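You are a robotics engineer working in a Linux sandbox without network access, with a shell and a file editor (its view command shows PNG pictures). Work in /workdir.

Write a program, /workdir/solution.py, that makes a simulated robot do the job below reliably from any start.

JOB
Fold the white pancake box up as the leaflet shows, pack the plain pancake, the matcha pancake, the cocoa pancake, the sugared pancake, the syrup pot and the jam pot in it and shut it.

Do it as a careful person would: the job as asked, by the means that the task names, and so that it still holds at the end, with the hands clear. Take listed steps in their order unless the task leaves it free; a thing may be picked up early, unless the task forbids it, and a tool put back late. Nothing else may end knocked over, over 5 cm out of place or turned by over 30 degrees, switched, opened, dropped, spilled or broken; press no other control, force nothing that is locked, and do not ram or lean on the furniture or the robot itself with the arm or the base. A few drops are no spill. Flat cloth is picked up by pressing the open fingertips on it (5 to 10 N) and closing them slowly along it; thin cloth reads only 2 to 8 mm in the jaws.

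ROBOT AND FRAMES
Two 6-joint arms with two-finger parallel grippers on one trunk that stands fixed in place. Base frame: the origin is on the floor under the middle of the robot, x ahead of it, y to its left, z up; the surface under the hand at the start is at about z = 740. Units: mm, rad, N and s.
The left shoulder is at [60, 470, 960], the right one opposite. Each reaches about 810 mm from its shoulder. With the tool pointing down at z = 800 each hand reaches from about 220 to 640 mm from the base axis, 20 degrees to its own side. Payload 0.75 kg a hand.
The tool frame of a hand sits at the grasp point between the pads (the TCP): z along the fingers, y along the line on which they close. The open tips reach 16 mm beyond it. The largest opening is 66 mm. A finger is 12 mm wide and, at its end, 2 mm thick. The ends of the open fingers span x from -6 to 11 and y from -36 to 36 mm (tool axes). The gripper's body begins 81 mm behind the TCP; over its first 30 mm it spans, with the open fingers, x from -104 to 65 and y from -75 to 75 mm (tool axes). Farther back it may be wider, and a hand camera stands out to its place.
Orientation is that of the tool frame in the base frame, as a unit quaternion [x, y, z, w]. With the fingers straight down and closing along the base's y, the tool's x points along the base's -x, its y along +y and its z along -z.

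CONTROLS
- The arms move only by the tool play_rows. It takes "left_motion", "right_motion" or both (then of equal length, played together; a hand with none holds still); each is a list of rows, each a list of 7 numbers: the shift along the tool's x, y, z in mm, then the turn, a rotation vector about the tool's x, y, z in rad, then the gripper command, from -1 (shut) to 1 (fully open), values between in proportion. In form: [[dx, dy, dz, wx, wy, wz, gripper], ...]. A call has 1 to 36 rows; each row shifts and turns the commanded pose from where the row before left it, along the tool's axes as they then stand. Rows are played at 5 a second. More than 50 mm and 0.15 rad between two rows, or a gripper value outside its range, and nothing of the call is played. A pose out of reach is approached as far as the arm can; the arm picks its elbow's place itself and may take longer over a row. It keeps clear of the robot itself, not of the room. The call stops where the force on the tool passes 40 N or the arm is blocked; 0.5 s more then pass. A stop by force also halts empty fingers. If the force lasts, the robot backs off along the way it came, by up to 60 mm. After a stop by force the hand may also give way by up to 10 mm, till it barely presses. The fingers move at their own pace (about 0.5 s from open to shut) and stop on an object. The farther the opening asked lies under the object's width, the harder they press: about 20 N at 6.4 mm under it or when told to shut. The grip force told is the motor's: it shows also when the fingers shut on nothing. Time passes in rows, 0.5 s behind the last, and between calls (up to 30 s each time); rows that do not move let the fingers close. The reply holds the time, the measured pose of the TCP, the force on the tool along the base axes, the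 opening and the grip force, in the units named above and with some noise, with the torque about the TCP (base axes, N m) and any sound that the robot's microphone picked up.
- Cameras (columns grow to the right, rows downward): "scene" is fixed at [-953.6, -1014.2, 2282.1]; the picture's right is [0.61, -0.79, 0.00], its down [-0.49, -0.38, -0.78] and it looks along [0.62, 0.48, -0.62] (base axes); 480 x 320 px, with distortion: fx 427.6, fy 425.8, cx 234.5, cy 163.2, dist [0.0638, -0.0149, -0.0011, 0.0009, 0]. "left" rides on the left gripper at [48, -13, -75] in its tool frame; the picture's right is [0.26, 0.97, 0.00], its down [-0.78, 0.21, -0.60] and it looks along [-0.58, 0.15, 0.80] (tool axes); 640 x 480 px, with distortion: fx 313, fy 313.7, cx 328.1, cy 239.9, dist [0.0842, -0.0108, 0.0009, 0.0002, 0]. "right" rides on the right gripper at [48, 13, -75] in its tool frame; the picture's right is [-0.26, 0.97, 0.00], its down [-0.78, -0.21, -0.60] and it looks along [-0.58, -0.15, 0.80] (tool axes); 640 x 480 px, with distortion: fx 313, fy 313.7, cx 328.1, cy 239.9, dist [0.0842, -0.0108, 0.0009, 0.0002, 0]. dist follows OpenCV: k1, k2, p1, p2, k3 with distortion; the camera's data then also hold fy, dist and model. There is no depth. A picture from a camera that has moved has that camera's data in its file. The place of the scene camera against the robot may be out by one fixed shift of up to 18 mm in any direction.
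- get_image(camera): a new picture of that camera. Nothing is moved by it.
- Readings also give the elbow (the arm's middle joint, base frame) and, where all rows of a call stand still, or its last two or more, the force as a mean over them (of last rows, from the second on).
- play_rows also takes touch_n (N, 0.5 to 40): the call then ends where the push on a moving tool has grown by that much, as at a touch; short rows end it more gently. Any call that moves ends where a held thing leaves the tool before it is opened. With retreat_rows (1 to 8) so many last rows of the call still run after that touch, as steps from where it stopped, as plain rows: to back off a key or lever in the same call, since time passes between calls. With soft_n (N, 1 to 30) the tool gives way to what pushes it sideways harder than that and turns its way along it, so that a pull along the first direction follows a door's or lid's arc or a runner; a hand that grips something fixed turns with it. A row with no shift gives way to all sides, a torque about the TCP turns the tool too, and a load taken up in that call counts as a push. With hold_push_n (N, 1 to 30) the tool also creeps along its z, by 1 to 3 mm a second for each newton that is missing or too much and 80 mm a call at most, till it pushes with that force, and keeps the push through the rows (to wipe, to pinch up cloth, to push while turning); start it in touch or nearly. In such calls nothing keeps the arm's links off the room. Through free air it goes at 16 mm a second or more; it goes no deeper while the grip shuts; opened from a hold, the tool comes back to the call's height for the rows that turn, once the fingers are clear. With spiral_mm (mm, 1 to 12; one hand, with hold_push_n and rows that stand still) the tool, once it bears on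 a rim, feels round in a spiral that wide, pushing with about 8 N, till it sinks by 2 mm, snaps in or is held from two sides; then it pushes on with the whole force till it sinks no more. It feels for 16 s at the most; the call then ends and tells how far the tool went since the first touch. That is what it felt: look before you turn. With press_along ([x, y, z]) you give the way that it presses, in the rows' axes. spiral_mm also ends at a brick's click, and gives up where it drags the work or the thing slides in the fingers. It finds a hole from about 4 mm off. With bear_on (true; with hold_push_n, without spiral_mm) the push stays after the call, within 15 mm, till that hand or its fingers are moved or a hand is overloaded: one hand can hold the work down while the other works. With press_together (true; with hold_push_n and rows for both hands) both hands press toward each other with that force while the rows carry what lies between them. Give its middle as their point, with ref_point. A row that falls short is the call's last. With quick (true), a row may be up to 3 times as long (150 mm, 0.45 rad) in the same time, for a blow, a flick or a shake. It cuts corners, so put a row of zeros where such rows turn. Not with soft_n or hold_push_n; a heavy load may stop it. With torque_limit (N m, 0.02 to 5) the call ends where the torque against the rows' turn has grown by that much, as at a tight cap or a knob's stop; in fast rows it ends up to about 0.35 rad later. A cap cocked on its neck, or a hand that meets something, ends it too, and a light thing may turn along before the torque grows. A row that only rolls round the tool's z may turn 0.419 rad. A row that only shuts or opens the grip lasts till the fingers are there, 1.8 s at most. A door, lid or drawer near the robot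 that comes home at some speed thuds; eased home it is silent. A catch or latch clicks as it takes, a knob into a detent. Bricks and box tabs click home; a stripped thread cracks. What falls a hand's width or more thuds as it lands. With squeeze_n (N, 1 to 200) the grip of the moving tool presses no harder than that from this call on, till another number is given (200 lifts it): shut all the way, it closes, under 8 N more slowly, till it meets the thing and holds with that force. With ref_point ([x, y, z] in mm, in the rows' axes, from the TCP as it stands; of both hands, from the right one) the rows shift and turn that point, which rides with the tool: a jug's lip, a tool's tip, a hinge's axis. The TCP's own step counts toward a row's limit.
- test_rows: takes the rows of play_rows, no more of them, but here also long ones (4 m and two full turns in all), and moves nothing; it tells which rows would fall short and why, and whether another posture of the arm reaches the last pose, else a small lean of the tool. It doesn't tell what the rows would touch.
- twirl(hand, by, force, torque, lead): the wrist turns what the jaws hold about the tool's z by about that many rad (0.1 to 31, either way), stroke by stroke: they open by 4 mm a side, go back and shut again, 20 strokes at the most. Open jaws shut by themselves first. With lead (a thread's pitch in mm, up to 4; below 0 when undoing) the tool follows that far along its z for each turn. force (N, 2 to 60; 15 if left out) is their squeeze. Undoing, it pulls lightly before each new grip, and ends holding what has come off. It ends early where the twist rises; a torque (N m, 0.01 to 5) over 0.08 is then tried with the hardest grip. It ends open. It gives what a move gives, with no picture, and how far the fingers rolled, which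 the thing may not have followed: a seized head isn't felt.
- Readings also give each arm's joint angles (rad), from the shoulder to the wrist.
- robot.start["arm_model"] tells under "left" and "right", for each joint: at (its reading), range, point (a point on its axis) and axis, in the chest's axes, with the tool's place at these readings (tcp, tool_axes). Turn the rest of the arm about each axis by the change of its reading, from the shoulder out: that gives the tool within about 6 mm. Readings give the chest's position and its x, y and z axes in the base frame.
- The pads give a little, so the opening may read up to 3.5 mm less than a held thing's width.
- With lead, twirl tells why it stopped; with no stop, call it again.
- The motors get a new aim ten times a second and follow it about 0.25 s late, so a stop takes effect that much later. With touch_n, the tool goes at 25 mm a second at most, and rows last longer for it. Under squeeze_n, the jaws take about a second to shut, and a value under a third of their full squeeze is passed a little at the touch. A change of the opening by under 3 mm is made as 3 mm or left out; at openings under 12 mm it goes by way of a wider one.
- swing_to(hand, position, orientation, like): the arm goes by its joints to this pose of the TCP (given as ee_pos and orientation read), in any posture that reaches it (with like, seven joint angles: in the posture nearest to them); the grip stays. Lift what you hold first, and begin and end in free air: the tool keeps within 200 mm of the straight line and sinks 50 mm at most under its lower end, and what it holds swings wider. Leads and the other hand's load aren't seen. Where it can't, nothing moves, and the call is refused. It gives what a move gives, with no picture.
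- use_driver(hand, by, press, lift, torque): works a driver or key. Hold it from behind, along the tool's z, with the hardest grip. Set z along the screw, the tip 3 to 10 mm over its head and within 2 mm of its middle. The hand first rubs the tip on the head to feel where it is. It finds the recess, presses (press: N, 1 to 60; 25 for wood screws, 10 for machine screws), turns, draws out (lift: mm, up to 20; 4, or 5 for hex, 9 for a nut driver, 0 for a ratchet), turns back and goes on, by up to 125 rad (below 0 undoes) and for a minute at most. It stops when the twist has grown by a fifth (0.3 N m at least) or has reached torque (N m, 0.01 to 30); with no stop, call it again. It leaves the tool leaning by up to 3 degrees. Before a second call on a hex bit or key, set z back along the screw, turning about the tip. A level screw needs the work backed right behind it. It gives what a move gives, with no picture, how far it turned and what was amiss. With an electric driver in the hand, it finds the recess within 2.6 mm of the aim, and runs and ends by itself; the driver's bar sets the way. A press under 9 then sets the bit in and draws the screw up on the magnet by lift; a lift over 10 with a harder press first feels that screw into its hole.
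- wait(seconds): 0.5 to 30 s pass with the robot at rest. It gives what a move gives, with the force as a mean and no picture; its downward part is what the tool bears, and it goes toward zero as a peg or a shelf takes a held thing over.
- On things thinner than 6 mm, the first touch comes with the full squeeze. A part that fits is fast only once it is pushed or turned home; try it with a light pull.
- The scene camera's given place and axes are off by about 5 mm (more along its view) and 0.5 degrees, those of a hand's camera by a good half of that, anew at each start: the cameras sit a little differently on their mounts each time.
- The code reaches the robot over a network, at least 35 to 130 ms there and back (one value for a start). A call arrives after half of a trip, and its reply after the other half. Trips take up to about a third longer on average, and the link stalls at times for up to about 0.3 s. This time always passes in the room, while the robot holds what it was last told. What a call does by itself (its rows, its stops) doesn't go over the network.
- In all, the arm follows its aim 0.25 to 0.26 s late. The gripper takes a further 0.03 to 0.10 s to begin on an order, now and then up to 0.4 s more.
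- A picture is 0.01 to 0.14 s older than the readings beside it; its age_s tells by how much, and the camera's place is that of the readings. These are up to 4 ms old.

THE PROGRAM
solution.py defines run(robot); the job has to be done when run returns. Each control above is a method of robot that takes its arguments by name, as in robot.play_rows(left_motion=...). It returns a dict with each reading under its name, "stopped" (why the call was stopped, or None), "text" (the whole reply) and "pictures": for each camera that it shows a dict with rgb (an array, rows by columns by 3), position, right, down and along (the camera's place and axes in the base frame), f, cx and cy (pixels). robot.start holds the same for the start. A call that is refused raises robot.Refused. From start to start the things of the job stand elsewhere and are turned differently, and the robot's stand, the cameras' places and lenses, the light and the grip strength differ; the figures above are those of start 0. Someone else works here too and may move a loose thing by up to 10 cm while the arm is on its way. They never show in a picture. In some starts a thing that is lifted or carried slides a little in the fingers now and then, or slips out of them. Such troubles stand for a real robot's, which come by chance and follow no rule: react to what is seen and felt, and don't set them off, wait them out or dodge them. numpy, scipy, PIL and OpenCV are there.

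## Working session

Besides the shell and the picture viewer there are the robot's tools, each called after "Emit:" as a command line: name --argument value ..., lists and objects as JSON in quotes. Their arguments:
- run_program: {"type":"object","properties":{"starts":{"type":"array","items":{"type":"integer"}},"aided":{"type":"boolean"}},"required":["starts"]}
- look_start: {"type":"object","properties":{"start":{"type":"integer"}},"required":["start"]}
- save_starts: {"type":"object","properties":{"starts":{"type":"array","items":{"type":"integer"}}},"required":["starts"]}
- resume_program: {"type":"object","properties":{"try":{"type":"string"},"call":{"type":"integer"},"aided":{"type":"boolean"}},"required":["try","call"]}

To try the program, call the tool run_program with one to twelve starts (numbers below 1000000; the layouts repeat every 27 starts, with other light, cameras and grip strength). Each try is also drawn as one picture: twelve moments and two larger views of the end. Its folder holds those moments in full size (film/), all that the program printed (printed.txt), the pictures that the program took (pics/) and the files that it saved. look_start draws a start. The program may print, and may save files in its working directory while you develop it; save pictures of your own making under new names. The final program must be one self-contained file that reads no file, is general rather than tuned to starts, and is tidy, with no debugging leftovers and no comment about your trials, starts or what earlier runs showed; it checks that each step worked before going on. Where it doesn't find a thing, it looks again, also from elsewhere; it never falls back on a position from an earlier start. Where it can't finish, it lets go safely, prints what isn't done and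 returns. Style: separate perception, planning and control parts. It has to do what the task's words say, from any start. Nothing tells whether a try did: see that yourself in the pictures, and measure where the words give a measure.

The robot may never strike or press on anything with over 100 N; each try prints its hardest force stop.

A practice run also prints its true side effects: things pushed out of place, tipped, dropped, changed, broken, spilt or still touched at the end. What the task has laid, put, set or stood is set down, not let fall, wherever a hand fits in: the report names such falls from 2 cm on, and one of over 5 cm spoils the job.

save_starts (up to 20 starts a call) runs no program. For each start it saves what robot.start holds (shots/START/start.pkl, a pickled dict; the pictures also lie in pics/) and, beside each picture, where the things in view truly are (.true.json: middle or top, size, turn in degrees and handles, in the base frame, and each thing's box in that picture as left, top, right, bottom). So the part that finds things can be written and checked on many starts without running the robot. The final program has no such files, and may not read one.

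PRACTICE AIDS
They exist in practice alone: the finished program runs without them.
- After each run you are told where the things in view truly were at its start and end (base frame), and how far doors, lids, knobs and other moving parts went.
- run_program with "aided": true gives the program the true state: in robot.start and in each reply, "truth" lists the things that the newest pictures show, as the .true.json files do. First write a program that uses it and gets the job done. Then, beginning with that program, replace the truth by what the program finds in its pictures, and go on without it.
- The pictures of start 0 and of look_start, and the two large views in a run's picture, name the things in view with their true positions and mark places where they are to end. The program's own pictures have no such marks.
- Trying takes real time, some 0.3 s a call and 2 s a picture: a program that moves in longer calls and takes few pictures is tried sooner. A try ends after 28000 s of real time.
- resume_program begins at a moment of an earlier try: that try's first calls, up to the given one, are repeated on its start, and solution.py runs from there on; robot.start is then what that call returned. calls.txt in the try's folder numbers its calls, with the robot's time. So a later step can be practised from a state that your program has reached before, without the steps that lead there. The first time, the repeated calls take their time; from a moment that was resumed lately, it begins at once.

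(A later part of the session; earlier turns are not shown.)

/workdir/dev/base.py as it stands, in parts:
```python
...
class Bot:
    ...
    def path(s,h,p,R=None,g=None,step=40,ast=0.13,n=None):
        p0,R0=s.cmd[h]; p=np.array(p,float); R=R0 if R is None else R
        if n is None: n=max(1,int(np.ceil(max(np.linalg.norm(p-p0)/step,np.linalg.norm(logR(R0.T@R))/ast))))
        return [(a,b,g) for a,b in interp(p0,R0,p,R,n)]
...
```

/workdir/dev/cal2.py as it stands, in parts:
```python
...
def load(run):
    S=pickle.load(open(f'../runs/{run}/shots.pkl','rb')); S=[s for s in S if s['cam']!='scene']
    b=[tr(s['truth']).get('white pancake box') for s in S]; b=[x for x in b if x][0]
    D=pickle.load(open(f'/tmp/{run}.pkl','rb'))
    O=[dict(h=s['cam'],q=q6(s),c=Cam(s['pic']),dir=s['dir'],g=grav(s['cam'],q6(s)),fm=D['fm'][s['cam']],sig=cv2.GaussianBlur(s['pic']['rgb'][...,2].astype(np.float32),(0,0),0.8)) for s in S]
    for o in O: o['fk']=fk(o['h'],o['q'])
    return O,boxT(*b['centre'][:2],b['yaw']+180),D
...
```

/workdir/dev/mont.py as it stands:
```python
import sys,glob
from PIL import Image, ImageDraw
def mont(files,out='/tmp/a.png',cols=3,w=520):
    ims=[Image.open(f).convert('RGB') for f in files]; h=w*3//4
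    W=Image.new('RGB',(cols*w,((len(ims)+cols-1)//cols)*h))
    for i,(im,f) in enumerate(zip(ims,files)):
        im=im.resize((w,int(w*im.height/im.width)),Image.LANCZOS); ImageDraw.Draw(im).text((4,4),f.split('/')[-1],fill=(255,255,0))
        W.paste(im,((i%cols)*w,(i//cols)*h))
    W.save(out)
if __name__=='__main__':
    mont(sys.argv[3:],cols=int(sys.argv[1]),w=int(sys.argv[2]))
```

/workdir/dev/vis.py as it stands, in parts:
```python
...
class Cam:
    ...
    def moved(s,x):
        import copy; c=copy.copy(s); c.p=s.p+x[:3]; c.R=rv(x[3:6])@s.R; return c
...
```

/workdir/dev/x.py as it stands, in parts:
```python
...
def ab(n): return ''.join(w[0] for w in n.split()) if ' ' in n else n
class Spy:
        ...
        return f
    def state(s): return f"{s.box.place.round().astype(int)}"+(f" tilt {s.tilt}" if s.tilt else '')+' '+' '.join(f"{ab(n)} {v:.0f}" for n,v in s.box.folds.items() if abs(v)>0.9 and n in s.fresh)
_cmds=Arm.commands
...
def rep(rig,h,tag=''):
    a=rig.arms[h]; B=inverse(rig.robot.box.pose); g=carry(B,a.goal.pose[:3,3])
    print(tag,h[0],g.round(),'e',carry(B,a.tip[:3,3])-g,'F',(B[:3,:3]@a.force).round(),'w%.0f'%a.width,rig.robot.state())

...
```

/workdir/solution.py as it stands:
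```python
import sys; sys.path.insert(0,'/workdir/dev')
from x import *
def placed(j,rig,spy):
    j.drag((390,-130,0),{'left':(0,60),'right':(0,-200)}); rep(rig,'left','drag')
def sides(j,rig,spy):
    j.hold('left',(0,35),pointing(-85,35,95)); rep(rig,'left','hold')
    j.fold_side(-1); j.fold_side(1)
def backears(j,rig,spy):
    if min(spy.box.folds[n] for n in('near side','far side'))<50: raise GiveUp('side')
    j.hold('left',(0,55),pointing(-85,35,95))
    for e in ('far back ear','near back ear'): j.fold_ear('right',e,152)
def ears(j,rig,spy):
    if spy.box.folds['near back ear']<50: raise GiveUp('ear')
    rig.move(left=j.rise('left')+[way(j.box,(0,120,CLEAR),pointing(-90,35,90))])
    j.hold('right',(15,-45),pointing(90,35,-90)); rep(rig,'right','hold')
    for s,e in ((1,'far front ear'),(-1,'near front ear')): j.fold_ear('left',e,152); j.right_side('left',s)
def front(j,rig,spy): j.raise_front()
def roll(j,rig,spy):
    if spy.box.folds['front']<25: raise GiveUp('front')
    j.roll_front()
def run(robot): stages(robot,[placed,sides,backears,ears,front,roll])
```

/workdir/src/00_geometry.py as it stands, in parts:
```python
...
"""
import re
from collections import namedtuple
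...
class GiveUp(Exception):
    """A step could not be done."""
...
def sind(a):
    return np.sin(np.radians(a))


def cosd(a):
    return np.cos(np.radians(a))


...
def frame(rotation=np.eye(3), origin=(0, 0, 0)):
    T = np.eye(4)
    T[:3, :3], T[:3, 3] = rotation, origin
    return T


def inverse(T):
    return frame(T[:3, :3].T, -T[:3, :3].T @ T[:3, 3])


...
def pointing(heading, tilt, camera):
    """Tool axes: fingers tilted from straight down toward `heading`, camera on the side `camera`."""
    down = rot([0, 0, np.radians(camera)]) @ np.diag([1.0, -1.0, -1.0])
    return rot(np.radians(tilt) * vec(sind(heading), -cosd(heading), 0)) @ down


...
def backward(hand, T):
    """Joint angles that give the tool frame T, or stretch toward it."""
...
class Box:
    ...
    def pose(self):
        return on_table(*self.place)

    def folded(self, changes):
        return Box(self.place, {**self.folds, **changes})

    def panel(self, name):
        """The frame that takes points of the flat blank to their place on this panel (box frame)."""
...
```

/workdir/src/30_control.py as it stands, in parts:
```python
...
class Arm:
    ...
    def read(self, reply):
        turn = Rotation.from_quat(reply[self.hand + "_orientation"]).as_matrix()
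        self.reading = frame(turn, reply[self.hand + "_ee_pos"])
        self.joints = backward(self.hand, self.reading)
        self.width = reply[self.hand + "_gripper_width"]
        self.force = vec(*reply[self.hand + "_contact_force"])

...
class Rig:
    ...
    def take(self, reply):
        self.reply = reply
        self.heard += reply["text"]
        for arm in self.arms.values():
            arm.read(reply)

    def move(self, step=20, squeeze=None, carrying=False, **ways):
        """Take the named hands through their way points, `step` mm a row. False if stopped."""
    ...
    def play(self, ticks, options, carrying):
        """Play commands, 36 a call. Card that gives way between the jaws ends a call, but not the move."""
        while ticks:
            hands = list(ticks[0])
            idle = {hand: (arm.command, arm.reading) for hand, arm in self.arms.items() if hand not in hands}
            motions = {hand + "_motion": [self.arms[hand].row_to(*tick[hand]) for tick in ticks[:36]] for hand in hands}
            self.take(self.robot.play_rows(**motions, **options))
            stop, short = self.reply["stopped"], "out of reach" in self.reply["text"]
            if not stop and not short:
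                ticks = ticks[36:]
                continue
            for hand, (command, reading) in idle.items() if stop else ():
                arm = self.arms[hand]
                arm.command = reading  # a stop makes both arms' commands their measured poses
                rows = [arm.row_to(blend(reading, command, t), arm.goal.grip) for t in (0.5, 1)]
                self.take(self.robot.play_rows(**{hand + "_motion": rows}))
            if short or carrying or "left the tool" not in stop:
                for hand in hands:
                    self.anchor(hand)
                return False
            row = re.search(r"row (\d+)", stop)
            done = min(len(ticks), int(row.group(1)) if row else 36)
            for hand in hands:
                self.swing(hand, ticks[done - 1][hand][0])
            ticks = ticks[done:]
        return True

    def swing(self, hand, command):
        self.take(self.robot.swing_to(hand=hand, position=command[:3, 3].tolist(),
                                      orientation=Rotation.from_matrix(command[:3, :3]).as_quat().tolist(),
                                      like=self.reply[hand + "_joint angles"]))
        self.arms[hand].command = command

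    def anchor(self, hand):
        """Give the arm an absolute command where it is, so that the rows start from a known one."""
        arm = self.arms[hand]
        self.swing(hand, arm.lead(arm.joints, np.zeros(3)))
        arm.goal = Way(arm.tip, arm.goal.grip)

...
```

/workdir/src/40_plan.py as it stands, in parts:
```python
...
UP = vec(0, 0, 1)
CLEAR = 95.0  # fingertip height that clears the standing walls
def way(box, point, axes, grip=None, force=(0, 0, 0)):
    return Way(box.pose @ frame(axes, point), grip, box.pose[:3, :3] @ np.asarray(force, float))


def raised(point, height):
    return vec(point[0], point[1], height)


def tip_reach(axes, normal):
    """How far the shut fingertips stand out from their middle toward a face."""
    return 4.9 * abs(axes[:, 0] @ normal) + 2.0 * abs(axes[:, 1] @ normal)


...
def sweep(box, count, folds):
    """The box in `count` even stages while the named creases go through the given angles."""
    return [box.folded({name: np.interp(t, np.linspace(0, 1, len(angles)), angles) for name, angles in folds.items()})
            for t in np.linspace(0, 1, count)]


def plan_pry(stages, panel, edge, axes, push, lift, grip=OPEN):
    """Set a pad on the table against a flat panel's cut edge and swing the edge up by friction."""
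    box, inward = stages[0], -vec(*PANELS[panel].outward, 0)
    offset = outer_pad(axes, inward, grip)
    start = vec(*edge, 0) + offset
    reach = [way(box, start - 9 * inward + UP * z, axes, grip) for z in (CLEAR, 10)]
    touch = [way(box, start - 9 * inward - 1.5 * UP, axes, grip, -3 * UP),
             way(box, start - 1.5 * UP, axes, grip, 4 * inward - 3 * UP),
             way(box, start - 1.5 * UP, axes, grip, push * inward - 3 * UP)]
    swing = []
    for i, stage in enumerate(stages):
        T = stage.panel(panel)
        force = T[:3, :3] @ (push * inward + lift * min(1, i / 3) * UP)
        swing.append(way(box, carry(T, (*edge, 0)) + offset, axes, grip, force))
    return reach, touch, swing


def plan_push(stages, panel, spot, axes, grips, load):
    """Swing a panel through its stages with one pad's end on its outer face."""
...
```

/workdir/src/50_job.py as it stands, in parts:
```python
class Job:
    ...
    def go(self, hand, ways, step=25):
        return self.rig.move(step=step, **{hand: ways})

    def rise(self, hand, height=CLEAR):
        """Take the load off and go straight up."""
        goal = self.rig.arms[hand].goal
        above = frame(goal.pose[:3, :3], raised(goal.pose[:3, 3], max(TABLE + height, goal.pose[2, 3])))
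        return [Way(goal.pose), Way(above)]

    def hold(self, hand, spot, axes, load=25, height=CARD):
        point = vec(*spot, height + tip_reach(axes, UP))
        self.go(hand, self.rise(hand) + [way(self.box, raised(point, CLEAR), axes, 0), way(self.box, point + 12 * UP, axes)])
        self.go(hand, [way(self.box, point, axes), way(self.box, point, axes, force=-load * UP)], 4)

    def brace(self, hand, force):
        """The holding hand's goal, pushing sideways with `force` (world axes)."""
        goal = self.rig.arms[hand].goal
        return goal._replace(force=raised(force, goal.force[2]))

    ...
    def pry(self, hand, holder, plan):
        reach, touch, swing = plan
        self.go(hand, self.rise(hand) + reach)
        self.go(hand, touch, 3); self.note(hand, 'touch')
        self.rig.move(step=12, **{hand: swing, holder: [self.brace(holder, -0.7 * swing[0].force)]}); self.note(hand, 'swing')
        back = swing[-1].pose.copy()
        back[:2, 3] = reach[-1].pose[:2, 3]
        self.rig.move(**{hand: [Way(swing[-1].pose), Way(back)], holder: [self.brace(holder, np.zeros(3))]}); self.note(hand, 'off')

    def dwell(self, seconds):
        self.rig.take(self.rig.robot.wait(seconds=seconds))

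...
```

Emit:
resume_program --try "037_start5" --call 65 --aided true

```text
start 5: the program ran to its end; ended at 312 s after 20 calls; force stops 0; side effects: none; picture: runs/040_start5/film.png
truly, at the start (base frame, mm): white pancake box middle [424.0, -85.0, 741.0], turned -174.0 degrees; plain pancake middle [354.0, 323.0, 756.0], turned 93.0 degrees; white pancake box inside top [424.0, -87.0, 743.0], turned -174.0 degrees; matcha pancake middle [358.0, 237.0, 756.0], turned 173.0 degrees; cocoa pancake middle [444.0, 327.0, 756.0], turned -107.0 degrees; sugared pancake middle [448.0, 242.0, 756.0], turned -27.0 degrees; syrup pot middle [533.0, 332.0, 756.0], turned -87.0 degrees; jam pot middle [538.0, 246.0, 756.0], turned -87.0 degrees; steel tray middle [448.0, 285.0, 746.0], turned -87.0 degrees; white pancake box right front ear middle [286.0, 8.0, 741.0], turned to -0.0 degrees (shut 90.0, open 0.0); white pancake box right side middle [297.0, -99.0, 741.0], turned to 0.0 degrees (shut 90.0, open 0.0); white pancake box front wall middle [413.0, 22.0, 741.0], turned to -0.0 degrees (shut 90.0, open 0.0); white pancake box wall top middle [410.0, 52.0, 741.0], turned to -0.0 degrees (shut 90.0, open 0.0); white pancake box inner wall middle [407.0, 81.0, 741.0], turned to -0.0 degrees (shut 90.0, open 0.0); white pancake box right back ear middle [308.0, -206.0, 741.0], turned to 0.0 degrees (shut 90.0, open 0.0); white pancake box back wall middle [436.0, -193.0, 741.0], turned to -0.0 degrees (shut 90.0, open 0.0)
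truly, at the end (base frame, mm): white pancake box middle [397.0, -130.0, 742.0], turned -178.0 degrees; plain pancake middle [354.0, 323.0, 756.0], turned 93.0 degrees; matcha pancake middle [358.0, 237.0, 756.0], turned 173.0 degrees; cocoa pancake middle [444.0, 327.0, 756.0], turned -107.0 degrees; sugared pancake middle [448.0, 242.0, 756.0], turned -27.0 degrees; jam pot middle [538.0, 246.0, 756.0], turned -87.0 degrees; white pancake box wall top middle [394.0, -52.0, 795.0], turned to 80.1 degrees (shut 90.0, open 0.0); white pancake box left back ear middle [472.0, -206.0, 769.0], turned to 89.1 degrees (shut 90.0, open 0.0); white pancake box back wall middle [400.0, -238.0, 742.0], turned to -0.1 degrees (shut 90.0, open 0.0); white pancake box inner wall middle [394.0, -55.0, 770.0], turned to 99.0 degrees (shut 90.0, open 0.0); white pancake box front wall middle [394.0, -48.0, 768.0], turned to 89.5 degrees (shut 90.0, open 0.0); white pancake box right back ear middle [327.0, -212.0, 768.0], turned to 87.3 degrees (shut 90.0, open 0.0); white pancake box left side middle [498.0, -126.0, 768.0], turned to 89.0 degrees (shut 90.0, open 0.0); white pancake box right front ear middle [321.0, -54.0, 768.0], turned to 89.6 degrees (shut 90.0, open 0.0); white pancake box right side middle [295.0, -134.0, 768.0], turned to 89.2 degrees (shut 90.0, open 0.0); white pancake box lid middle [404.0, -341.0, 741.0], turned to 0.1 degrees (shut 90.0, open 0.0)
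truly, parts that move: white pancake box right front ear turns from 90 (shut) to 0 (open) degrees: -0 at the start, -0 to 92.3 on the way, 89.6 at the end; white pancake box right side turns from 90 (shut) to 0 (open) degrees: 0 at the start, 0 to 90.4 on the way, 89.2 at the end; white pancake box front wall turns from 90 (shut) to 0 (open) degrees: -0 at the start, -0 to 90.6 on the way, 89.5 at the end; white pancake box wall top turns from 90 (shut) to 0 (open) degrees: -0 at the start, -0 to 98.2 on the way, 80.1 at the end; white pancake box inner wall turns from 90 (shut) to 0 (open) degrees: -0 at the start, -0 to 103.2 on the way, 99 at the end; white pancake box right back ear turns from 90 (shut) to 0 (open) degrees: 0 at the start, 0 to 87.6 on the way, 87.3 at the end; white pancake box back wall turns from 90 (shut) to 0 (open) degrees: -0 at the start, -0.8 to 4.1 on the way, -0.1 at the end; white pancake box left back ear turns from 90 (shut) to 0 (open) degrees: 89.4 at the start, 89.1 to 89.4 on the way, 89.1 at the end
```

```bash
cd /workdir; dev/lg 2 640 4 | sed 's/[nf]be [0-9]* *//g'
```

```text
/workdir/runs/040_start5
up l [1 75 68] e [-4.8 -1.7 1.2] F [-4 6 1] w64 [394 -125 3] front 91 top 37 inner 13 ns 85 nfe 92 fs 82 ffe 94 
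 ! stopped in row 11 (left hand): the held thing left the tool; the commanded pose is now the measured one
tuck l [-1 68 20] e [-0.5 -2.9 5.4] F [-1 2 1] w37 [395 -125 2] front 90 top 98 inner 35 ns 90 nfe 91 fs 90 ffe 91 
 ! stopped in row 4 (left hand): the held thing left the tool; the commanded pose is now the measured one
 ! stopped (left hand): the held thing left the tool; the commanded pose is now the measured one
low l [-1 68 8] e [0.5 -4.1 11.8] F [-1 3 -1] w37 [396 -127 2] front 90 top 97 inner 46 ns 90 nfe 90 fs 90 ffe 90 
pinch l [-1 78 8] e [0.4 -6.6 15] F [3 -6 -0] w19 [397 -128 2] tilt 1 front 89 top 89 inner 75 back 1 ns 90 nfe 90 fs 90 ffe 90 
wait l [-2 79 8] e [0.7 -6.3 15.4] F [0 -0 0] w19 [397 -129 1] tilt 1 front 89 top 86 inner 79 back 1 ns 90 nfe 90 fs 90 ffe 90 
lift l [-5 80 8] e [4.8 -6.7 22.7] F [-1 2 -2] w15 [400 -130 1] tilt 4 front 89 top 77 inner 93 back 4 nfe 90 fs 90 ffe 90 
push l [0 80 8] e [-0.8 -2.6 11.5] F [-0 4 11] w8 [396 -130 2] tilt 1 front 90 top 77 inner 103 nfe 90 fs 89 ffe 90 
open l [-2 71 8] e [1.9 -5.7 20.7] F [-3 7 1] w66 [397 -130 2] front 90 top 80 inner 99 nfe 90 fs 89 ffe 90 
free l [-2 71 95] e [0.3 -0.4 5.3] F [5 -10 -1] w66 [397 -130 2] front 90 top 80 inner 99 nfe 90 fs 89 ffe 90 
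CKPT roll 311.7 call 82
```

```bash
cd /workdir; python3 - <<'P'
p='src/30_control.py'; s=open(p).read()
a=s.index('    def swing(self'); b=s.index('    def anchor')
s=s[:a]+'''    def swing(self, hand, command):
        for _ in range(3):
            self.take(self.robot.swing_to(hand=hand, position=command[:3, 3].tolist(),
                                          orientation=Rotation.from_matrix(command[:3, :3]).as_quat().tolist(),
                                          like=self.reply[hand + "_joint angles"]))
            if not self.reply["stopped"]:
                self.arms[hand].command = command
                return
        raise GiveUp(f"the {hand} arm is held up")

'''+s[b:]
a=s.index('            for hand, (command, reading) in idle'); b=s.index('    def swing(self')
s=s[:a]+'''            harmless = not short and not carrying and "left the tool" in stop
            row = re.search(r"row (\\d+)", stop or "")
            done = min(len(ticks), int(row.group(1)) if row else 36)
            for hand in hands:
                if harmless:
                    self.swing(hand, ticks[done - 1][hand][0])
                else:
                    self.anchor(hand)
            for hand in set(HANDS) - set(hands) if stop else ():  # a stop resets both arms' commands
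                self.swing(hand, self.arms[hand].command)
            if not harmless:
                return False
            ticks = ticks[done:]
        return True

'''+s[b:]
s=s.replace("            idle = {hand: (arm.command, arm.reading) for hand, arm in self.arms.items() if hand not in hands}\n","")
open(p,'w').write(s)
p='src/50_job.py'; s=open(p).read()
s+='''
    def seat_tabs(self):
        self.go("right", self.rise("right") + [way(self.box, (0, -150, CLEAR), pointing(90, 25, -90))])
        self.hold("left", (0, 77), pointing(0, 25, 90), 28, 56); self.note("left", "press")
        print(self.rig.reply["text"][-300:] if "click" in self.rig.heard else "no click")

    def raise_back(self):
        self.hold("left", (0, -10), pointing(-80, 38, 100)); self.note("left", "hold")
        axes = pointing(90, 25, 180)
        stages = sweep(self.box, 9, {"back": (0, 8, 10), "lid": (0, 12, 35), "flap": (0, 6, 8)})
        plan = plan_pry(stages, "flap", (0, -332.9), axes, 5, 0, 40)
        self.pry("right", "left", plan)
'''
open(p,'w').write(s)
s=open('solution.py').read()
s=s[:s.index('def run')]+'''def seat(j,rig,spy):
    for h in HANDS: rep(rig,h)
    rig.anchor('left'); rig.swing('right',rig.arms['right'].command); rep(rig,'right'); j.seat_tabs()
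def back(j,rig,spy): j.raise_back()
def run(robot): stages(robot,[placed,sides,backears,ears,front,roll,seat,back])
'''
open('solution.py','w').write(s)
P
```

```text
(no output)
```

Emit:
resume_program --try "040_start5" --call 82 --aided true

```text
start 5: the program ran to its end; ended at 348 s after 16 calls; force stops 0; side effects: pancake box front is still touched; pancake box roll is still touched; picture: runs/041_start5/film.png
truly, at the start (base frame, mm): white pancake box middle [424.0, -85.0, 741.0], turned -174.0 degrees; plain pancake middle [354.0, 323.0, 756.0], turned 93.0 degrees; white pancake box inside top [424.0, -87.0, 743.0], turned -174.0 degrees; matcha pancake middle [358.0, 237.0, 756.0], turned 173.0 degrees; cocoa pancake middle [444.0, 327.0, 756.0], turned -107.0 degrees; sugared pancake middle [448.0, 242.0, 756.0], turned -27.0 degrees; syrup pot middle [533.0, 332.0, 756.0], turned -87.0 degrees; jam pot middle [538.0, 246.0, 756.0], turned -87.0 degrees; steel tray middle [448.0, 285.0, 746.0], turned -87.0 degrees; white pancake box right front ear middle [286.0, 8.0, 741.0], turned to -0.0 degrees (shut 90.0, open 0.0); white pancake box right side middle [297.0, -99.0, 741.0], turned to 0.0 degrees (shut 90.0, open 0.0); white pancake box front wall middle [413.0, 22.0, 741.0], turned to -0.0 degrees (shut 90.0, open 0.0); white pancake box wall top middle [410.0, 52.0, 741.0], turned to -0.0 degrees (shut 90.0, open 0.0); white pancake box inner wall middle [407.0, 81.0, 741.0], turned to -0.0 degrees (shut 90.0, open 0.0); white pancake box right back ear middle [308.0, -206.0, 741.0], turned to 0.0 degrees (shut 90.0, open 0.0); white pancake box back wall middle [436.0, -193.0, 741.0], turned to -0.0 degrees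 (shut 90.0, open 0.0)
truly, at the end (base frame, mm): white pancake box middle [397.0, -133.0, 745.0], turned -178.0 degrees; white pancake box inside top [397.0, -134.0, 747.0], turned -178.0 degrees; matcha pancake middle [358.0, 237.0, 756.0], turned 173.0 degrees; cocoa pancake middle [444.0, 327.0, 756.0], turned -107.0 degrees; sugared pancake middle [448.0, 242.0, 756.0], turned -27.0 degrees; syrup pot middle [533.0, 332.0, 756.0], turned -87.0 degrees; jam pot middle [538.0, 246.0, 756.0], turned -87.0 degrees; white pancake box inner wall middle [395.0, -57.0, 769.0], turned to 88.5 degrees (shut 90.0, open 0.0); white pancake box wall top middle [394.0, -52.0, 794.0], turned to 90.8 degrees (shut 90.0, open 0.0); white pancake box right side middle [295.0, -135.0, 772.0], turned to 89.4 degrees (shut 90.0, open 0.0); white pancake box left side middle [499.0, -128.0, 772.0], turned to 89.4 degrees (shut 90.0, open 0.0); white pancake box right back ear middle [327.0, -214.0, 775.0], turned to 87.3 degrees (shut 90.0, open 0.0); white pancake box left back ear middle [472.0, -208.0, 775.0], turned to 89.1 degrees (shut 90.0, open 0.0); white pancake box back wall middle [401.0, -241.0, 752.0], turned to 3.9 degrees (shut 90.0, open 0.0); white pancake box left front ear middle [467.0, -51.0, 768.0], turned to 89.6 degrees (shut 90.0, open 0.0); white pancake box lid flap middle [408.0, -441.0, 768.0], turned to 1.0 degrees (shut 90.0, open 0.0)
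truly, parts that move: white pancake box right front ear turns from 90 (shut) to 0 (open) degrees: -0 at the start, -0 to 92.3 on the way, 89.6 at the end; white pancake box right side turns from 90 (shut) to 0 (open) degrees: 0 at the start, 0 to 90.4 on the way, 89.4 at the end; white pancake box front wall turns from 90 (shut) to 0 (open) degrees: -0 at the start, -0 to 90.6 on the way, 89.4 at the end; white pancake box wall top turns from 90 (shut) to 0 (open) degrees: -0 at the start, -0 to 98.2 on the way, 90.8 at the end; white pancake box inner wall turns from 90 (shut) to 0 (open) degrees: -0 at the start, -0 to 103.2 on the way, 88.5 at the end; white pancake box right back ear turns from 90 (shut) to 0 (open) degrees: 0 at the start, 0 to 87.6 on the way, 87.3 at the end; white pancake box back wall turns from 90 (shut) to 0 (open) degrees: -0 at the start, -1.5 to 24.4 on the way, 3.9 at the end; white pancake box left back ear turns from 90 (shut) to 0 (open) degrees: 89.4 at the start, 89.1 to 89.4 on the way, 89.1 at the end
```

```bash
cd /workdir; dev/lg 2 640 4 | sed 's/[nf][bf]e [0-9]* *//g'
```

```text
/workdir/runs/041_start5
 l [-2 71 95] e [0.3 0.1 4.2] F [4 -11 -0] w66 [397 -130 2] front 90 top 80 inner 99 ns 89 fs 89 
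 r [14 -38 6] e [1 -0.3 2.4] F [1 -1 0] w0 [397 -130 2] front 90 top 80 inner 99 ns 89 fs 89 
 r [14 -38 6] e [0 -1 0.3] F [4 2 19] w0 [397 -130 2] front 90 top 80 inner 99 ns 89 fs 89 
 ! heard: click, click
press l [-0 77 57] e [-0.6 -0.6 -0.1] F [5 -11 26] w0 [396 -130 2] tilt 1 front 90 top 91 inner 88 back -1 ns 89 
right_grasp_force: 25.9
right_joint angles: [0.274, 0.293, 0.0, 1.997, 0.613, 0.878, -1.754]
right_elbow: [198.1, -431.1, 1230.1]
left joints allow a turn about the tool's z of: [2.618, -3.316]
chest position: [-0.2, -0.1, 960.0]
chest axes: [[1.0, 0.0, 0.0003], [0.0, 1.0, 0.0], [-0.0003, 0.0, 1.0]]
CKPT seat 325.4 call 88
hold l [-1 -7 6] e [0.3 -2.6 10.4] F [5 -7 30] w0 [397 -134 2] tilt 2 front 89 top 91 inner 88 back -2 ns 89 fs 89 
touch r [-0 -316 8] e [-0.4 4.4 1.6] F [-3 -3 5] w40 [397 -133 2] tilt 2 front 89 top 91 inner 88 ns 89 fs 89 
swing r [-0 -253 163] e [-2.5 3.4 -1.7] F [-0 -2 0] w40 [397 -133 2] tilt 3 front 90 top 91 inner 88 back 24 flap 3 ns 89 fs 89 
off r [-0 -325 163] e [-1.1 1.1 0.3] F [1 -0 -1] w40 [397 -133 2] tilt 3 front 89 top 91 inner 88 back 4 ns 89 fs 89 
CKPT back 347.5 call 95
```

```bash
cd /workdir; cat >> src/40_plan.py <<'P'
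def plan_turn(stages, panel, tip, fingers, camera, depth):
    """Take a panel by its faces, `depth` in from where the fingers come, and lead it through its stages."""
    z = vec(cosd(fingers), sind(fingers), 0)
    x = camera * np.cross(UP, z)
    grasp = frame(np.c_[x, np.cross(z, x), z], (*tip, CARD / 2))
    poses = [stage.pose @ stage.panel(panel) @ grasp for stage in stages]
    return [pose @ frame(origin=(0, 0, -depth)) for pose in poses], poses


P
cat > dev/t1.py <<'P'
import sys; sys.path.insert(0,'/workdir/dev')
from x import *
np.set_printoptions(precision=0)
def show(tag,poses):
    q=np.degrees([backward('right',p@inverse(TIP)) for p in poses])
    print(tag,'j3',q[:,2].max().round(),'j4',q[:,3],'j5',q[:,4],'j6',q[:,5])
for place in [(345,-25,0),(345,10,0),(380,-25,0)]:
  for beta in (45,55):
    b=Box(place).folded({'back':beta,'lid':3})
    for s,n in((-1,'near wing'),(1,'far wing')):
      for g in ((10,25) if s<0 else (25,)):
        out,p=plan_turn(sweep(b,5,{n:(0,145)}),n,(s*117,-242),90+s*g,s,50)
        show(f'{place} {beta} {n} {g}',out[:1]+p)
b=Box((345,-25,0))
for beta in (30,50):
    out,p=plan_turn(sweep(b.folded({'back':beta}),5,{'flap':(0,110)}),'flap',(0,-303),90,1,50); show(f'flap {beta}',out[:1]+p)
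P
python3 dev/t1.py | sed 's/\. */ /g'; python3 -c "
import pickle; d=pickle.load(open('shots/5/start.pkl','rb')); print([j['range'] for j in d['arm_model']['right']['joints']] if 'joints' in d['arm_model']['right'] else d['arm_model']['right'])" | cut -c1-600
```

```text
(345, -25, 0) 45 near wing 10 j3 147 0 j4 [ 67 100 65 48 48 54 ] j5 [29 23 20 29 39 46 ] j6 [ 163 133 -154 -104 -72 -48 ]
(345, -25, 0) 45 near wing 25 j3 155 0 j4 [-114 -170 -26 9 25 39 ] j5 [ 5 19 12 32 49 60 ] j6 [  2 59 -51 -58 -48 -35 ]
(345, -25, 0) 45 far wing 25 j3 110 0 j4 [42 44 31 21 16 33 ] j5 [93 85 81 66 44 20 ] j6 [  -6 -9 -32 -58 -86 -135 ]
(345, -25, 0) 55 near wing 10 j3 136 0 j4 [26 38 19 20 27 36 ] j5 [29 17 26 36 43 48 ] j6 [-147 -159 -102 -70 -44 -22 ]
(345, -25, 0) 55 near wing 25 j3 142 0 j4 [-40 -75 -25 -3 13 28 ] j5 [22 12 31 47 59 65 ] j6 [-69 -35 -52 -43 -31 -16 ]
(345, -25, 0) 55 far wing 25 j3 101 0 j4 [36 36 23 11 2 -0 ] j5 [96 88 87 75 55 30 ] j6 [   7 5 -20 -45 -70 -101 ]
(345, 10, 0) 45 near wing 10 j3 144 0 j4 [ 71 108 64 46 48 55 ] j5 [22 18 16 26 36 43 ] j6 [ 165 131 -148 -97 -67 -43 ]
(345, 10, 0) 45 near wing 25 j3 150 0 j4 [-117 -157 -34 6 25 40 ] j5 [11 19 14 33 48 59 ] j6 [ 11 50 -40 -52 -43 -30 ]
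(345, 10, 0) 45 far wing 25 j3 106 0 j4 [44 45 32 21 15 25 ] j5 [92 84 81 67 45 20 ] j6 [  -3 -5 -28 -53 -80 -123 ]
(345, 10, 0) 55 near wing 10 j3 131 0 j4 [21 31 14 17 25 35 ] j5 [26 15 25 35 43 46 ] j6 [-138 -147 -94 -64 -39 -16 ]
(345, 10, 0) 55 near wing 25 j3 136 0 j4 [-47 -74 -26 -4 13 29 ] j5 [22 14 32 48 60 65 ] j6 [-59 -33 -49 -40 -27 -12 ]
(345, 10, 0) 55 far wing 25 j3 95 0 j4 [37 37 24 11 1 -3 ] j5 [96 88 89 78 57 32 ] j6 [ 11 9 -15 -41 -66 -94 ]
(380, -25, 0) 45 near wing 10 j3 142 0 j4 [68 92 64 48 47 51 ] j5 [33 26 24 32 42 49 ] j6 [ 156 135 -158 -108 -74 -48 ]
(380, -25, 0) 45 near wing 25 j3 151 0 j4 [126 165 -6 12 25 37 ] j5 [ 7 19 11 34 51 63 ] j6 [114 74 -77 -66 -51 -35 ]
(380, -25, 0) 45 far wing 25 j3 103 0 j4 [43 43 31 21 16 33 ] j5 [99 91 86 71 47 23 ] j6 [  -2 -5 -30 -58 -87 -136 ]
(380, -25, 0) 55 near wing 10 j3 132 0 j4 [32 44 24 22 27 35 ] j5 [31 21 28 38 46 51 ] j6 [-159 -170 -112 -76 -48 -24 ]
(380, -25, 0) 55 near wing 25 j3 139 0 j4 [-27 -71 -20 -2 13 27 ] j5 [16 6 29 47 61 68 ] j6 [-90 -46 -62 -50 -34 -17 ]
(380, -25, 0) 55 far wing 25 j3 94 0 j4 [36 36 23 11 3 3 ] j5 [104 94 94 80 58 32 ] j6 [  11 8 -18 -46 -73 -106 ]
flap 30 j3 123 0 j4 [ 64 73 46 6 -17 -29 ] j5 [71 65 47 51 72 96 ] j6 [-56 -59 -21 26 51 60 ]
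flap 50 j3 116 0 j4 [ 46 51 13 -11 -24 -38 ] j5 [ 62 53 58 79 102 124 ] j6 [-14 -16 26 48 56 55 ]
{'at': [1.09711, 0.59952, 0.0, 0.67893, 0.0007, 1.87588, 1.09607], 'range': [[-3.05433, 3.05433], [-1.81514, 1.22173], [0.0, 0.0], [0.03491, 3.10669], [-3.05433, 3.05433], [-1.8326, 2.19911], [-3.05433, 3.05433]], 'point': [[60.0, -470.0, -48.1], [60.0, -470.0, 0.0], [60.0, -470.0, 0.0], [159.7, -275.6, 214.1], [247.0, -105.2, 271.7], [290.7, -20.0, 300.5], [290.0, -21.1, 195.8]], 'axis': [[0.0, 0.0, 1.0], [-0.8899, 0.4562, 0.0], [0.0, 0.0, 0.0], [-0.8899, 0.4562, 0.0], [0.4368, 0.8521, 0.2881], [-0.89, 0.456, 0.0007], [-0.0065, -0.0111, -0.9999]], 'slides': [False, False, False, False, False,
```

```bash
cd /workdir; python3 - <<'P'
s=open('dev/t1.py').read()
s=s[:s.index('for place')]+'''for place in [(345,-25,0),(345,15,0)]:
  for back,lid in ((47,15),(50,25)):
    b=Box(place).folded({'back':back,'lid':lid})
    for s,n in((-1,'near wing'),(1,'far wing')):
        out,p=plan_turn(sweep(b,5,{n:(0,150)}),n,(s*119,-244),90+s*25,s,50)
        show(f'{place} {back}+{lid} {n}',out[:1]+p)
    for g in (0,30):
        out,p=plan_turn(sweep(b,5,{'flap':(0,125),'back':(back,back-12),'lid':(lid,lid-8)}),'flap',(0,-303),90-g,1,50); show(f'  flap {g}',out[:1]+p)
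'''
open('dev/t1.py','w').write(s)
P
python3 dev/t1.py | sed 's/\. */ /g'
```

```text
(345, -25, 0) 47+15 near wing j3 139 0 j4 [-37 -57 -24 -5 11 27 ] j5 [27 17 36 52 63 67 ] j6 [-72 -53 -51 -40 -25 -9 ]
(345, -25, 0) 47+15 far wing j3 101 0 j4 [33 33 19 7 -3 -6 ] j5 [98 89 90 78 56 31 ] j6 [  11 8 -17 -44 -69 -100 ]
  flap 0 j3 107 0 j4 [ 29 32 1 -16 -28 -40 ] j5 [ 62 53 67 86 106 122 ] j6 [11 10 39 52 57 57 ]
  flap 30 j3 127 0 j4 [ -4 -6 -33 -41 -48 -55 ] j5 [ 25 15 44 68 87 103 ] j6 [53 54 74 73 69 63 ]
(345, -25, 0) 50+25 near wing j3 124 0 j4 [-31 -36 -23 -10 3 17 ] j5 [45 35 55 70 78 78 ] j6 [-80 -75 -53 -34 -13 8 ]
(345, -25, 0) 50+25 far wing j3 88 0 j4 [ 25 24 10 -3 -13 -19 ] j5 [110 98 105 94 73 48 ] j6 [ 27 23 -5 -35 -61 -89 ]
  flap 0 j3 93 0 j4 [ 13 13 -8 -22 -35 -50 ] j5 [ 70 62 83 104 123 137 ] j6 [34 33 49 55 54 49 ]
  flap 30 j3 111 0 j4 [-24 -27 -36 -43 -51 -61 ] j5 [ 45 36 63 85 102 115 ] j6 [73 75 73 68 60 52 ]
(345, 15, 0) 47+15 near wing j3 132 0 j4 [-41 -58 -24 -5 11 27 ] j5 [28 19 38 54 65 68 ] j6 [-65 -50 -49 -37 -21 -4 ]
(345, 15, 0) 47+15 far wing j3 95 0 j4 [34 34 20 7 -3 -9 ] j5 [99 90 93 81 59 33 ] j6 [ 16 13 -12 -40 -65 -94 ]
  flap 0 j3 103 0 j4 [ 28 30 1 -15 -27 -41 ] j5 [ 59 51 68 91 111 129 ] j6 [17 16 43 54 57 53 ]
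  flap 30 j3 122 0 j4 [-15 -20 -34 -40 -47 -55 ] j5 [ 25 17 47 72 92 108 ] j6 [68 73 78 73 67 59 ]
(345, 15, 0) 50+25 near wing j3 116 0 j4 [-31 -36 -23 -10 4 18 ] j5 [46 37 58 73 81 80 ] j6 [-78 -74 -53 -32 -10 12 ]
(345, 15, 0) 50+25 far wing j3 80 0 j4 [ 28 25 13 -2 -13 -20 ] j5 [119 102 118 103 78 52 ] j6 [ 35 29 1 -32 -59 -86 ]
  flap 0 j3 87 0 j4 [ 12 12 -7 -21 -36 -58 ] j5 [ 71 62 86 110 131 144 ] j6 [39 38 52 55 50 38 ]
  flap 30 j3 105 0 j4 [-26 -29 -35 -42 -51 -63 ] j5 [ 46 38 66 89 107 120 ] j6 [78 80 74 66 57 46 ]
```

```bash
cd /workdir; python3 - <<'P'
p='src/50_job.py'; s=open(p).read()
s=s[:s.index('    def raise_back')]+'''    def shift(self, place):
        axes = pointing(0, 22, 180)
        self.go("left", self.rise("left") + [way(self.box, (0, 78, CLEAR), axes, 40), way(self.box, (0, 78, 32), axes)])
        self.go("left", [way(self.box, (0, 78, 32), axes, 0)]); self.note("left", "grip")
        there = Box(place)
        self.rig.move(step=15, left=[way(there, (0, 78, 32), axes)]); self.note("left", "moved")
        self.go("left", 2 * [way(there, (0, 78, 32), axes, 40)] + [way(there, (0, 78, CLEAR), axes)]); self.note("left", "free")

    def hold_front(self):
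        self.hold("left", (-30, 78), pointing(-90, 40, 180), 25, 56); self.note("left", "hold")

    def raise_back(self):
        self.hold_front()
        axes = pointing(90, 25, 180)
        stages = sweep(self.box, 13, {"back": (0, 7, 5, 3, 0), "lid": (0, 12, 25, 40, 54), "flap": (0, 8, 8, 8, 8)})
        plan = plan_pry(stages, "flap", (0, -332.9), axes, 9, 1, 40)
        self.pry("right", "left", plan)
        stages = sweep(self.box, 10, {"back": np.linspace(0, 93, 10), "lid": [10] + 9 * [36]})
        ways = []
        for i, stage in enumerate(stages):
            ways += plan_push([stage], "lid", (0, -270), pointing(90, 45, 180), 40, 0)
        first = way(self.box, (0, -350, 30), pointing(90, 45, 180))
        self.go("right", [first, ways[0]]); self.note("right", "under")
        self.rig.move(step=20, right=ways, left=[self.brace("left", self.box.pose[:3, :3] @ (0, -4, 0))]); self.note("right", "up")
        self.dwell(15); self.pic("scene")
        self.rig.move(right=ways[:2:-1], left=[self.brace("left", np.zeros(3))]); self.note("right", "back")

    def turn(self, panel, tip, fingers, camera, folds, seconds):
        out, poses = plan_turn(sweep(self.box, 11, folds), panel, tip, fingers, camera, 60)
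        goal = self.rig.arms["right"].goal.pose
        high = [Way(frame(T[:3, :3], raised(T[:3, 3], TABLE + 270)), 44) for T in (goal, out[0])]
        self.go("right", high + [Way(out[0]), Way(poses[0])]); self.note("right", "at")
        self.go("right", 2 * [Way(poses[0], 0)]); self.note("right", "grip"); self.pic("right")
        self.go("right", [Way(pose) for pose in poses], 14); self.note("right", "over"); self.pic("scene")
        self.dwell(seconds)
        self.go("right", [Way(pose) for pose in poses[:5:-1]] + 2 * [Way(poses[6], 30)] + [Way(out[6])], 14); self.note("right", "out")

    def fold_wing(self, s):
        name = "near wing" if s < 0 else "far wing"
        self.turn(name, (s * 119, -244), 90 + s * 25, s, {name: (0, 155)}, 15)

    def fold_flap(self):
        back, lid = self.box.folds["back"], self.box.folds["lid"]
        self.turn("flap", (0, -303), 60, 1, {"flap": (0, 130), "back": (back, back - 12), "lid": (lid, lid - 8)}, 10)
'''
open(p,'w').write(s)
s=open('solution.py').read()
s=s[:s.index('def back(')]+'''def shifted(j,rig,spy): j.shift((345,-20,0))
def back(j,rig,spy): j.raise_back(); j.go('right',[way(j.box,(0,-300,130),pointing(90,35,180))]); spy.get_image(camera='scene'); print(spy.box.folds)
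def wings(j,rig,spy):
    if spy.box.folds['back']<35: raise GiveUp('back')
    j.fold_wing(1); j.fold_wing(-1)
def flap(j,rig,spy): j.fold_flap()
def run(robot): stages(robot,[placed,sides,backears,ears,front,roll,seat,shifted,back,wings,flap])
'''
open('solution.py','w').write(s)
P
sed -i 's/^    print(re.sub(r.\\. /    if os.environ.get("Q"): l=re.sub(r"([nf][bf]e|[nf]s|front|top|inner) -?[0-9]+ *","",l)\n&/; s/^import re/import re,os/' dev/lg
```

```text
(no output)
```

Emit:
resume_program --try "041_start5" --call 88 --aided true

```text
start 5: the program ran to its end; ended at 395 s after 24 calls; force stops 1, the hardest at 47 N; side effects: pancake box roll is still touched; picture: runs/042_start5/film.png
truly, at the start (base frame, mm): white pancake box middle [424.0, -85.0, 741.0], turned -174.0 degrees; plain pancake middle [354.0, 323.0, 756.0], turned 93.0 degrees; white pancake box inside top [424.0, -87.0, 743.0], turned -174.0 degrees; matcha pancake middle [358.0, 237.0, 756.0], turned 173.0 degrees; cocoa pancake middle [444.0, 327.0, 756.0], turned -107.0 degrees; sugared pancake middle [448.0, 242.0, 756.0], turned -27.0 degrees; syrup pot middle [533.0, 332.0, 756.0], turned -87.0 degrees; jam pot middle [538.0, 246.0, 756.0], turned -87.0 degrees; steel tray middle [448.0, 285.0, 746.0], turned -87.0 degrees; white pancake box right front ear middle [286.0, 8.0, 741.0], turned to -0.0 degrees (shut 90.0, open 0.0); white pancake box right side middle [297.0, -99.0, 741.0], turned to 0.0 degrees (shut 90.0, open 0.0); white pancake box front wall middle [413.0, 22.0, 741.0], turned to -0.0 degrees (shut 90.0, open 0.0); white pancake box wall top middle [410.0, 52.0, 741.0], turned to -0.0 degrees (shut 90.0, open 0.0); white pancake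 box inner wall middle [407.0, 81.0, 741.0], turned to -0.0 degrees (shut 90.0, open 0.0); white pancake box right back ear middle [308.0, -206.0, 741.0], turned to 0.0 degrees (shut 90.0, open 0.0); white pancake box back wall middle [436.0, -193.0, 741.0], turned to -0.0 degrees (shut 90.0, open 0.0)
truly, at the end (base frame, mm): white pancake box middle [345.0, -22.0, 742.0], turned -180.0 degrees; plain pancake middle [354.0, 323.0, 756.0], turned 93.0 degrees; white pancake box inside top [345.0, -23.0, 743.0], turned -180.0 degrees; matcha pancake middle [358.0, 237.0, 756.0], turned 173.0 degrees; cocoa pancake middle [444.0, 327.0, 756.0], turned -107.0 degrees; sugared pancake middle [448.0, 242.0, 756.0], turned -27.0 degrees; syrup pot middle [533.0, 332.0, 756.0], turned -87.0 degrees; jam pot middle [538.0, 246.0, 756.0], turned -87.0 degrees; white pancake box wall top middle [344.0, 56.0, 795.0], turned to 89.8 degrees (shut 90.0, open 0.0); white pancake box front wall middle [344.0, 60.0, 768.0], turned to 90.1 degrees (shut 90.0, open 0.0); white pancake box inner wall middle [344.0, 53.0, 768.0], turned to 89.4 degrees (shut 90.0, open 0.0); white pancake box left front ear middle [417.0, 57.0, 768.0], turned to 89.7 degrees (shut 90.0, open 0.0); white pancake box right side middle [243.0, -22.0, 768.0], turned to 89.3 degrees (shut 90.0, open 0.0); white pancake box lid flap middle [347.0, -331.0, 742.0], turned to 0.8 degrees (shut 90.0, open 0.0); white pancake box left side middle [447.0, -21.0, 768.0], turned to 89.3 degrees (shut 90.0, open 0.0); white pancake box lid middle [346.0, -233.0, 742.0], turned to 0.0 degrees (shut 90.0, open 0.0)
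truly, parts that move: white pancake box right front ear turns from 90 (shut) to 0 (open) degrees: -0 at the start, -0 to 90 on the way, 89.7 at the end; white pancake box right side turns from 90 (shut) to 0 (open) degrees: 0 at the start, 0 to 89.3 on the way, 89.3 at the end; white pancake box front wall turns from 90 (shut) to 0 (open) degrees: -0 at the start, -0 to 90.5 on the way, 90.1 at the end; white pancake box wall top turns from 90 (shut) to 0 (open) degrees: -0 at the start, -0 to 90.7 on the way, 89.8 at the end; white pancake box inner wall turns from 90 (shut) to 0 (open) degrees: -0 at the start, -0 to 99 on the way, 89.4 at the end; white pancake box right back ear turns from 90 (shut) to 0 (open) degrees: 0 at the start, 0 to 87.3 on the way, 87.3 at the end; white pancake box back wall turns from 90 (shut) to 0 (open) degrees: -0 at the start, -1 to -0 on the way, -0 at the end; white pancake box left back ear turns from 90 (shut) to 0 (open) degrees: 89.1 at the start, 89 to 89.1 on the way, 89 at the end
```

```bash
cd /workdir; Q=1 dev/lg 4 420 12
```

```text
/workdir/runs/042_start5
grip l [-0 78 32] e [1.3 -0.4 4.5] F [3 -5 2] w8 [396 -129 2] 
moved l [-1 82 32] e [2.2 -3.6 4.5] F [2 -3 0] w8 [346 -24 0] 
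free l [-1 82 95] e [0.3 -2.8 0.7] F [1 -2 -1] w39 [346 -24 0] 
CKPT shifted 339.0 call 93
hold l [-30 77 57] e [-2.1 1.6 -0.5] F [4 -2 22] w0 [346 -23 0] tilt 1 
 ! stopped in row 8 (right hand): the force on the tool passed its limit at 47 N (the readings are from after the stop); the commanded pose is now the measured one
touch r [0 -324 10] e [0.1 0 0] F [-0 0 -0] w40 [345 -23 0] tilt 1 
swing r [1 -231 174] e [-4.3 5.5 -2.1] F [0 -0 1] w40 [345 -21 0] 
off r [1 -326 174] e [1.4 -0.1 -0.3] F [1 0 -0] w40 [345 -21 0] 
under r [0 -254 39] e [1.7 -0.1 2.1] F [-1 0 -1] w40 [345 -21 0] fw 1
up r [0 19 176] e [-1 0.2 0.6] F [-2 -1 -0] w40 [345 -21 0] 
back r [0 -166 168] e [0 -0.2 -2.7] F [-0 0 -1] w40 [345 -22 0] fw 1
{'base': 0.0, 'front': 90.1, 'top': 89.8, 'inner': 89.4, 'back': -0.0, 'lid': 0.0, 'flap': 0.8, 'near side': 89.3, 'near front ear': 89.7, 'near back ear': 87.3, 'near wing': 0.0, 'far side': 89.3, 'far front ear': 89.6, 'far back ear': 89.0, 'far wing': 1.2}
CKPT back 395.1 call 109
GIVEUP back
```

```bash
cd /workdir; ls runs/042_start5/film; sed -n '89,100p' runs/042_start5/calls.txt; python3 dev/mont.py 3 560 $(ls runs/042_start5/film/* | sed -n '3p;4p;5p')
```

```text
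00_311s.png
01_331s.png
02_331s.png
03_351s.png
04_372s.png
05_372s.png
06_388s.png
07_388s.png
08_394s.png
09_395s.png
10_395s.png
11_395s.png
89 331.3 s play_rows
90 332.5 s play_rows
91 335.1 s play_rows
92 337.9 s play_rows
93 339.0 s wait
94 343.3 s play_rows
95 345.9 s play_rows
96 350.7 s play_rows
97 352.9 s play_rows
98 353.6 s swing_to
99 354.5 s swing_to
100 361.3 s play_rows
```

View /tmp/a.png

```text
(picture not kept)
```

```bash
cd /workdir; python3 - <<'P'
p='src/40_plan.py'; s=open(p).read()
a=s.index('    reach = [way(box, start - 9'); b=s.index('    swing = []')
s=s[:a]+'''    reach = [way(box, start - 8 * inward + UP * z, axes, grip) for z in (CLEAR, 10)]
    land = way(box, start - 8 * inward - 2.5 * UP, axes, grip, -4 * UP)
    touch = [way(box, start - 8 * inward, axes, grip, -1 * UP),
             way(box, start, axes, grip, 4 * inward - 2.5 * UP),
             way(box, start, axes, grip, push * inward - 3 * UP)]
'''+s[b:]
s=s.replace("return reach, touch, swing","return reach, land, touch, swing")
s=s.replace("def tip_reach","def moved(ways, shift):\n    return [w._replace(pose=frame(origin=shift) @ w.pose) for w in ways]\n\n\ndef tip_reach")
open(p,'w').write(s)
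p='src/50_job.py'; s=open(p).read()
s=s.replace('''        reach, touch, swing = plan
        self.go(hand, self.rise(hand) + reach)
''','''        reach, land, touch, swing = plan
        self.go(hand, self.rise(hand) + reach)
        self.go(hand, [land], 3); self.note(hand, 'land')
        felt = UP * np.clip((self.rig.arms[hand].tip - touch[0].pose)[2, 3], -3, 2)
        touch, swing = moved(touch, felt), moved(swing, felt)
''')
s=s.replace('''        return self.rig.move(step=step, **{hand: ways})''','''        if not self.rig.move(step=step, **{hand: ways}):
            raise GiveUp("stopped")''')
s=s.replace('''        self.hold("left", (0, 77), pointing(0, 25, 90), 28, 56); self.note("left", "press")
        print(self.rig.reply["text"][-300:] if "click" in self.rig.heard else "no click")''','''        self.hold_front()''').replace('(-30, 78), pointing(-90, 40, 180), 25','(-30, 76), pointing(-90, 40, 180), 27')
s=s.replace('''    def raise_back(self):
        self.hold_front()
''','''    def pry_lid(self):
''').replace('''        self.pry("right", "left", plan)
        stages = sweep(self.box, 10, {"back"''','''        self.pry("right", "left", plan)

    def raise_back(self):
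        self.hold_front()
        stages = sweep(self.box, 10, {"back"''')
open(p,'w').write(s)
s=open('solution.py').read()
s=s.replace("def shifted(j,rig,spy): j.shift((345,-20,0))","def lid(j,rig,spy): j.pry_lid()\ndef shifted(j,rig,spy): j.shift((360,-20,0))").replace("seat,shifted","seat,lid,shifted").replace("    for h in HANDS: rep(rig,h)\n","").replace("; print(spy.box.folds)","")
open('solution.py','w').write(s)
p='dev/x.py'; s=open(p).read()
s=s.replace("""f"{ab(n)} {v:.0f}" for n,v in s.box.folds.items() if abs(v)>0.9 and n in s.fresh""","""f"{ab(n)} {v:.0f}"+'?'*(n not in s.fresh) for n,v in s.box.folds.items() if abs(v)>0.9 and (n in s.fresh or n in('lid','flap','back'))""")
open(p,'w').write(s)
P
```

```text
(no output)
```

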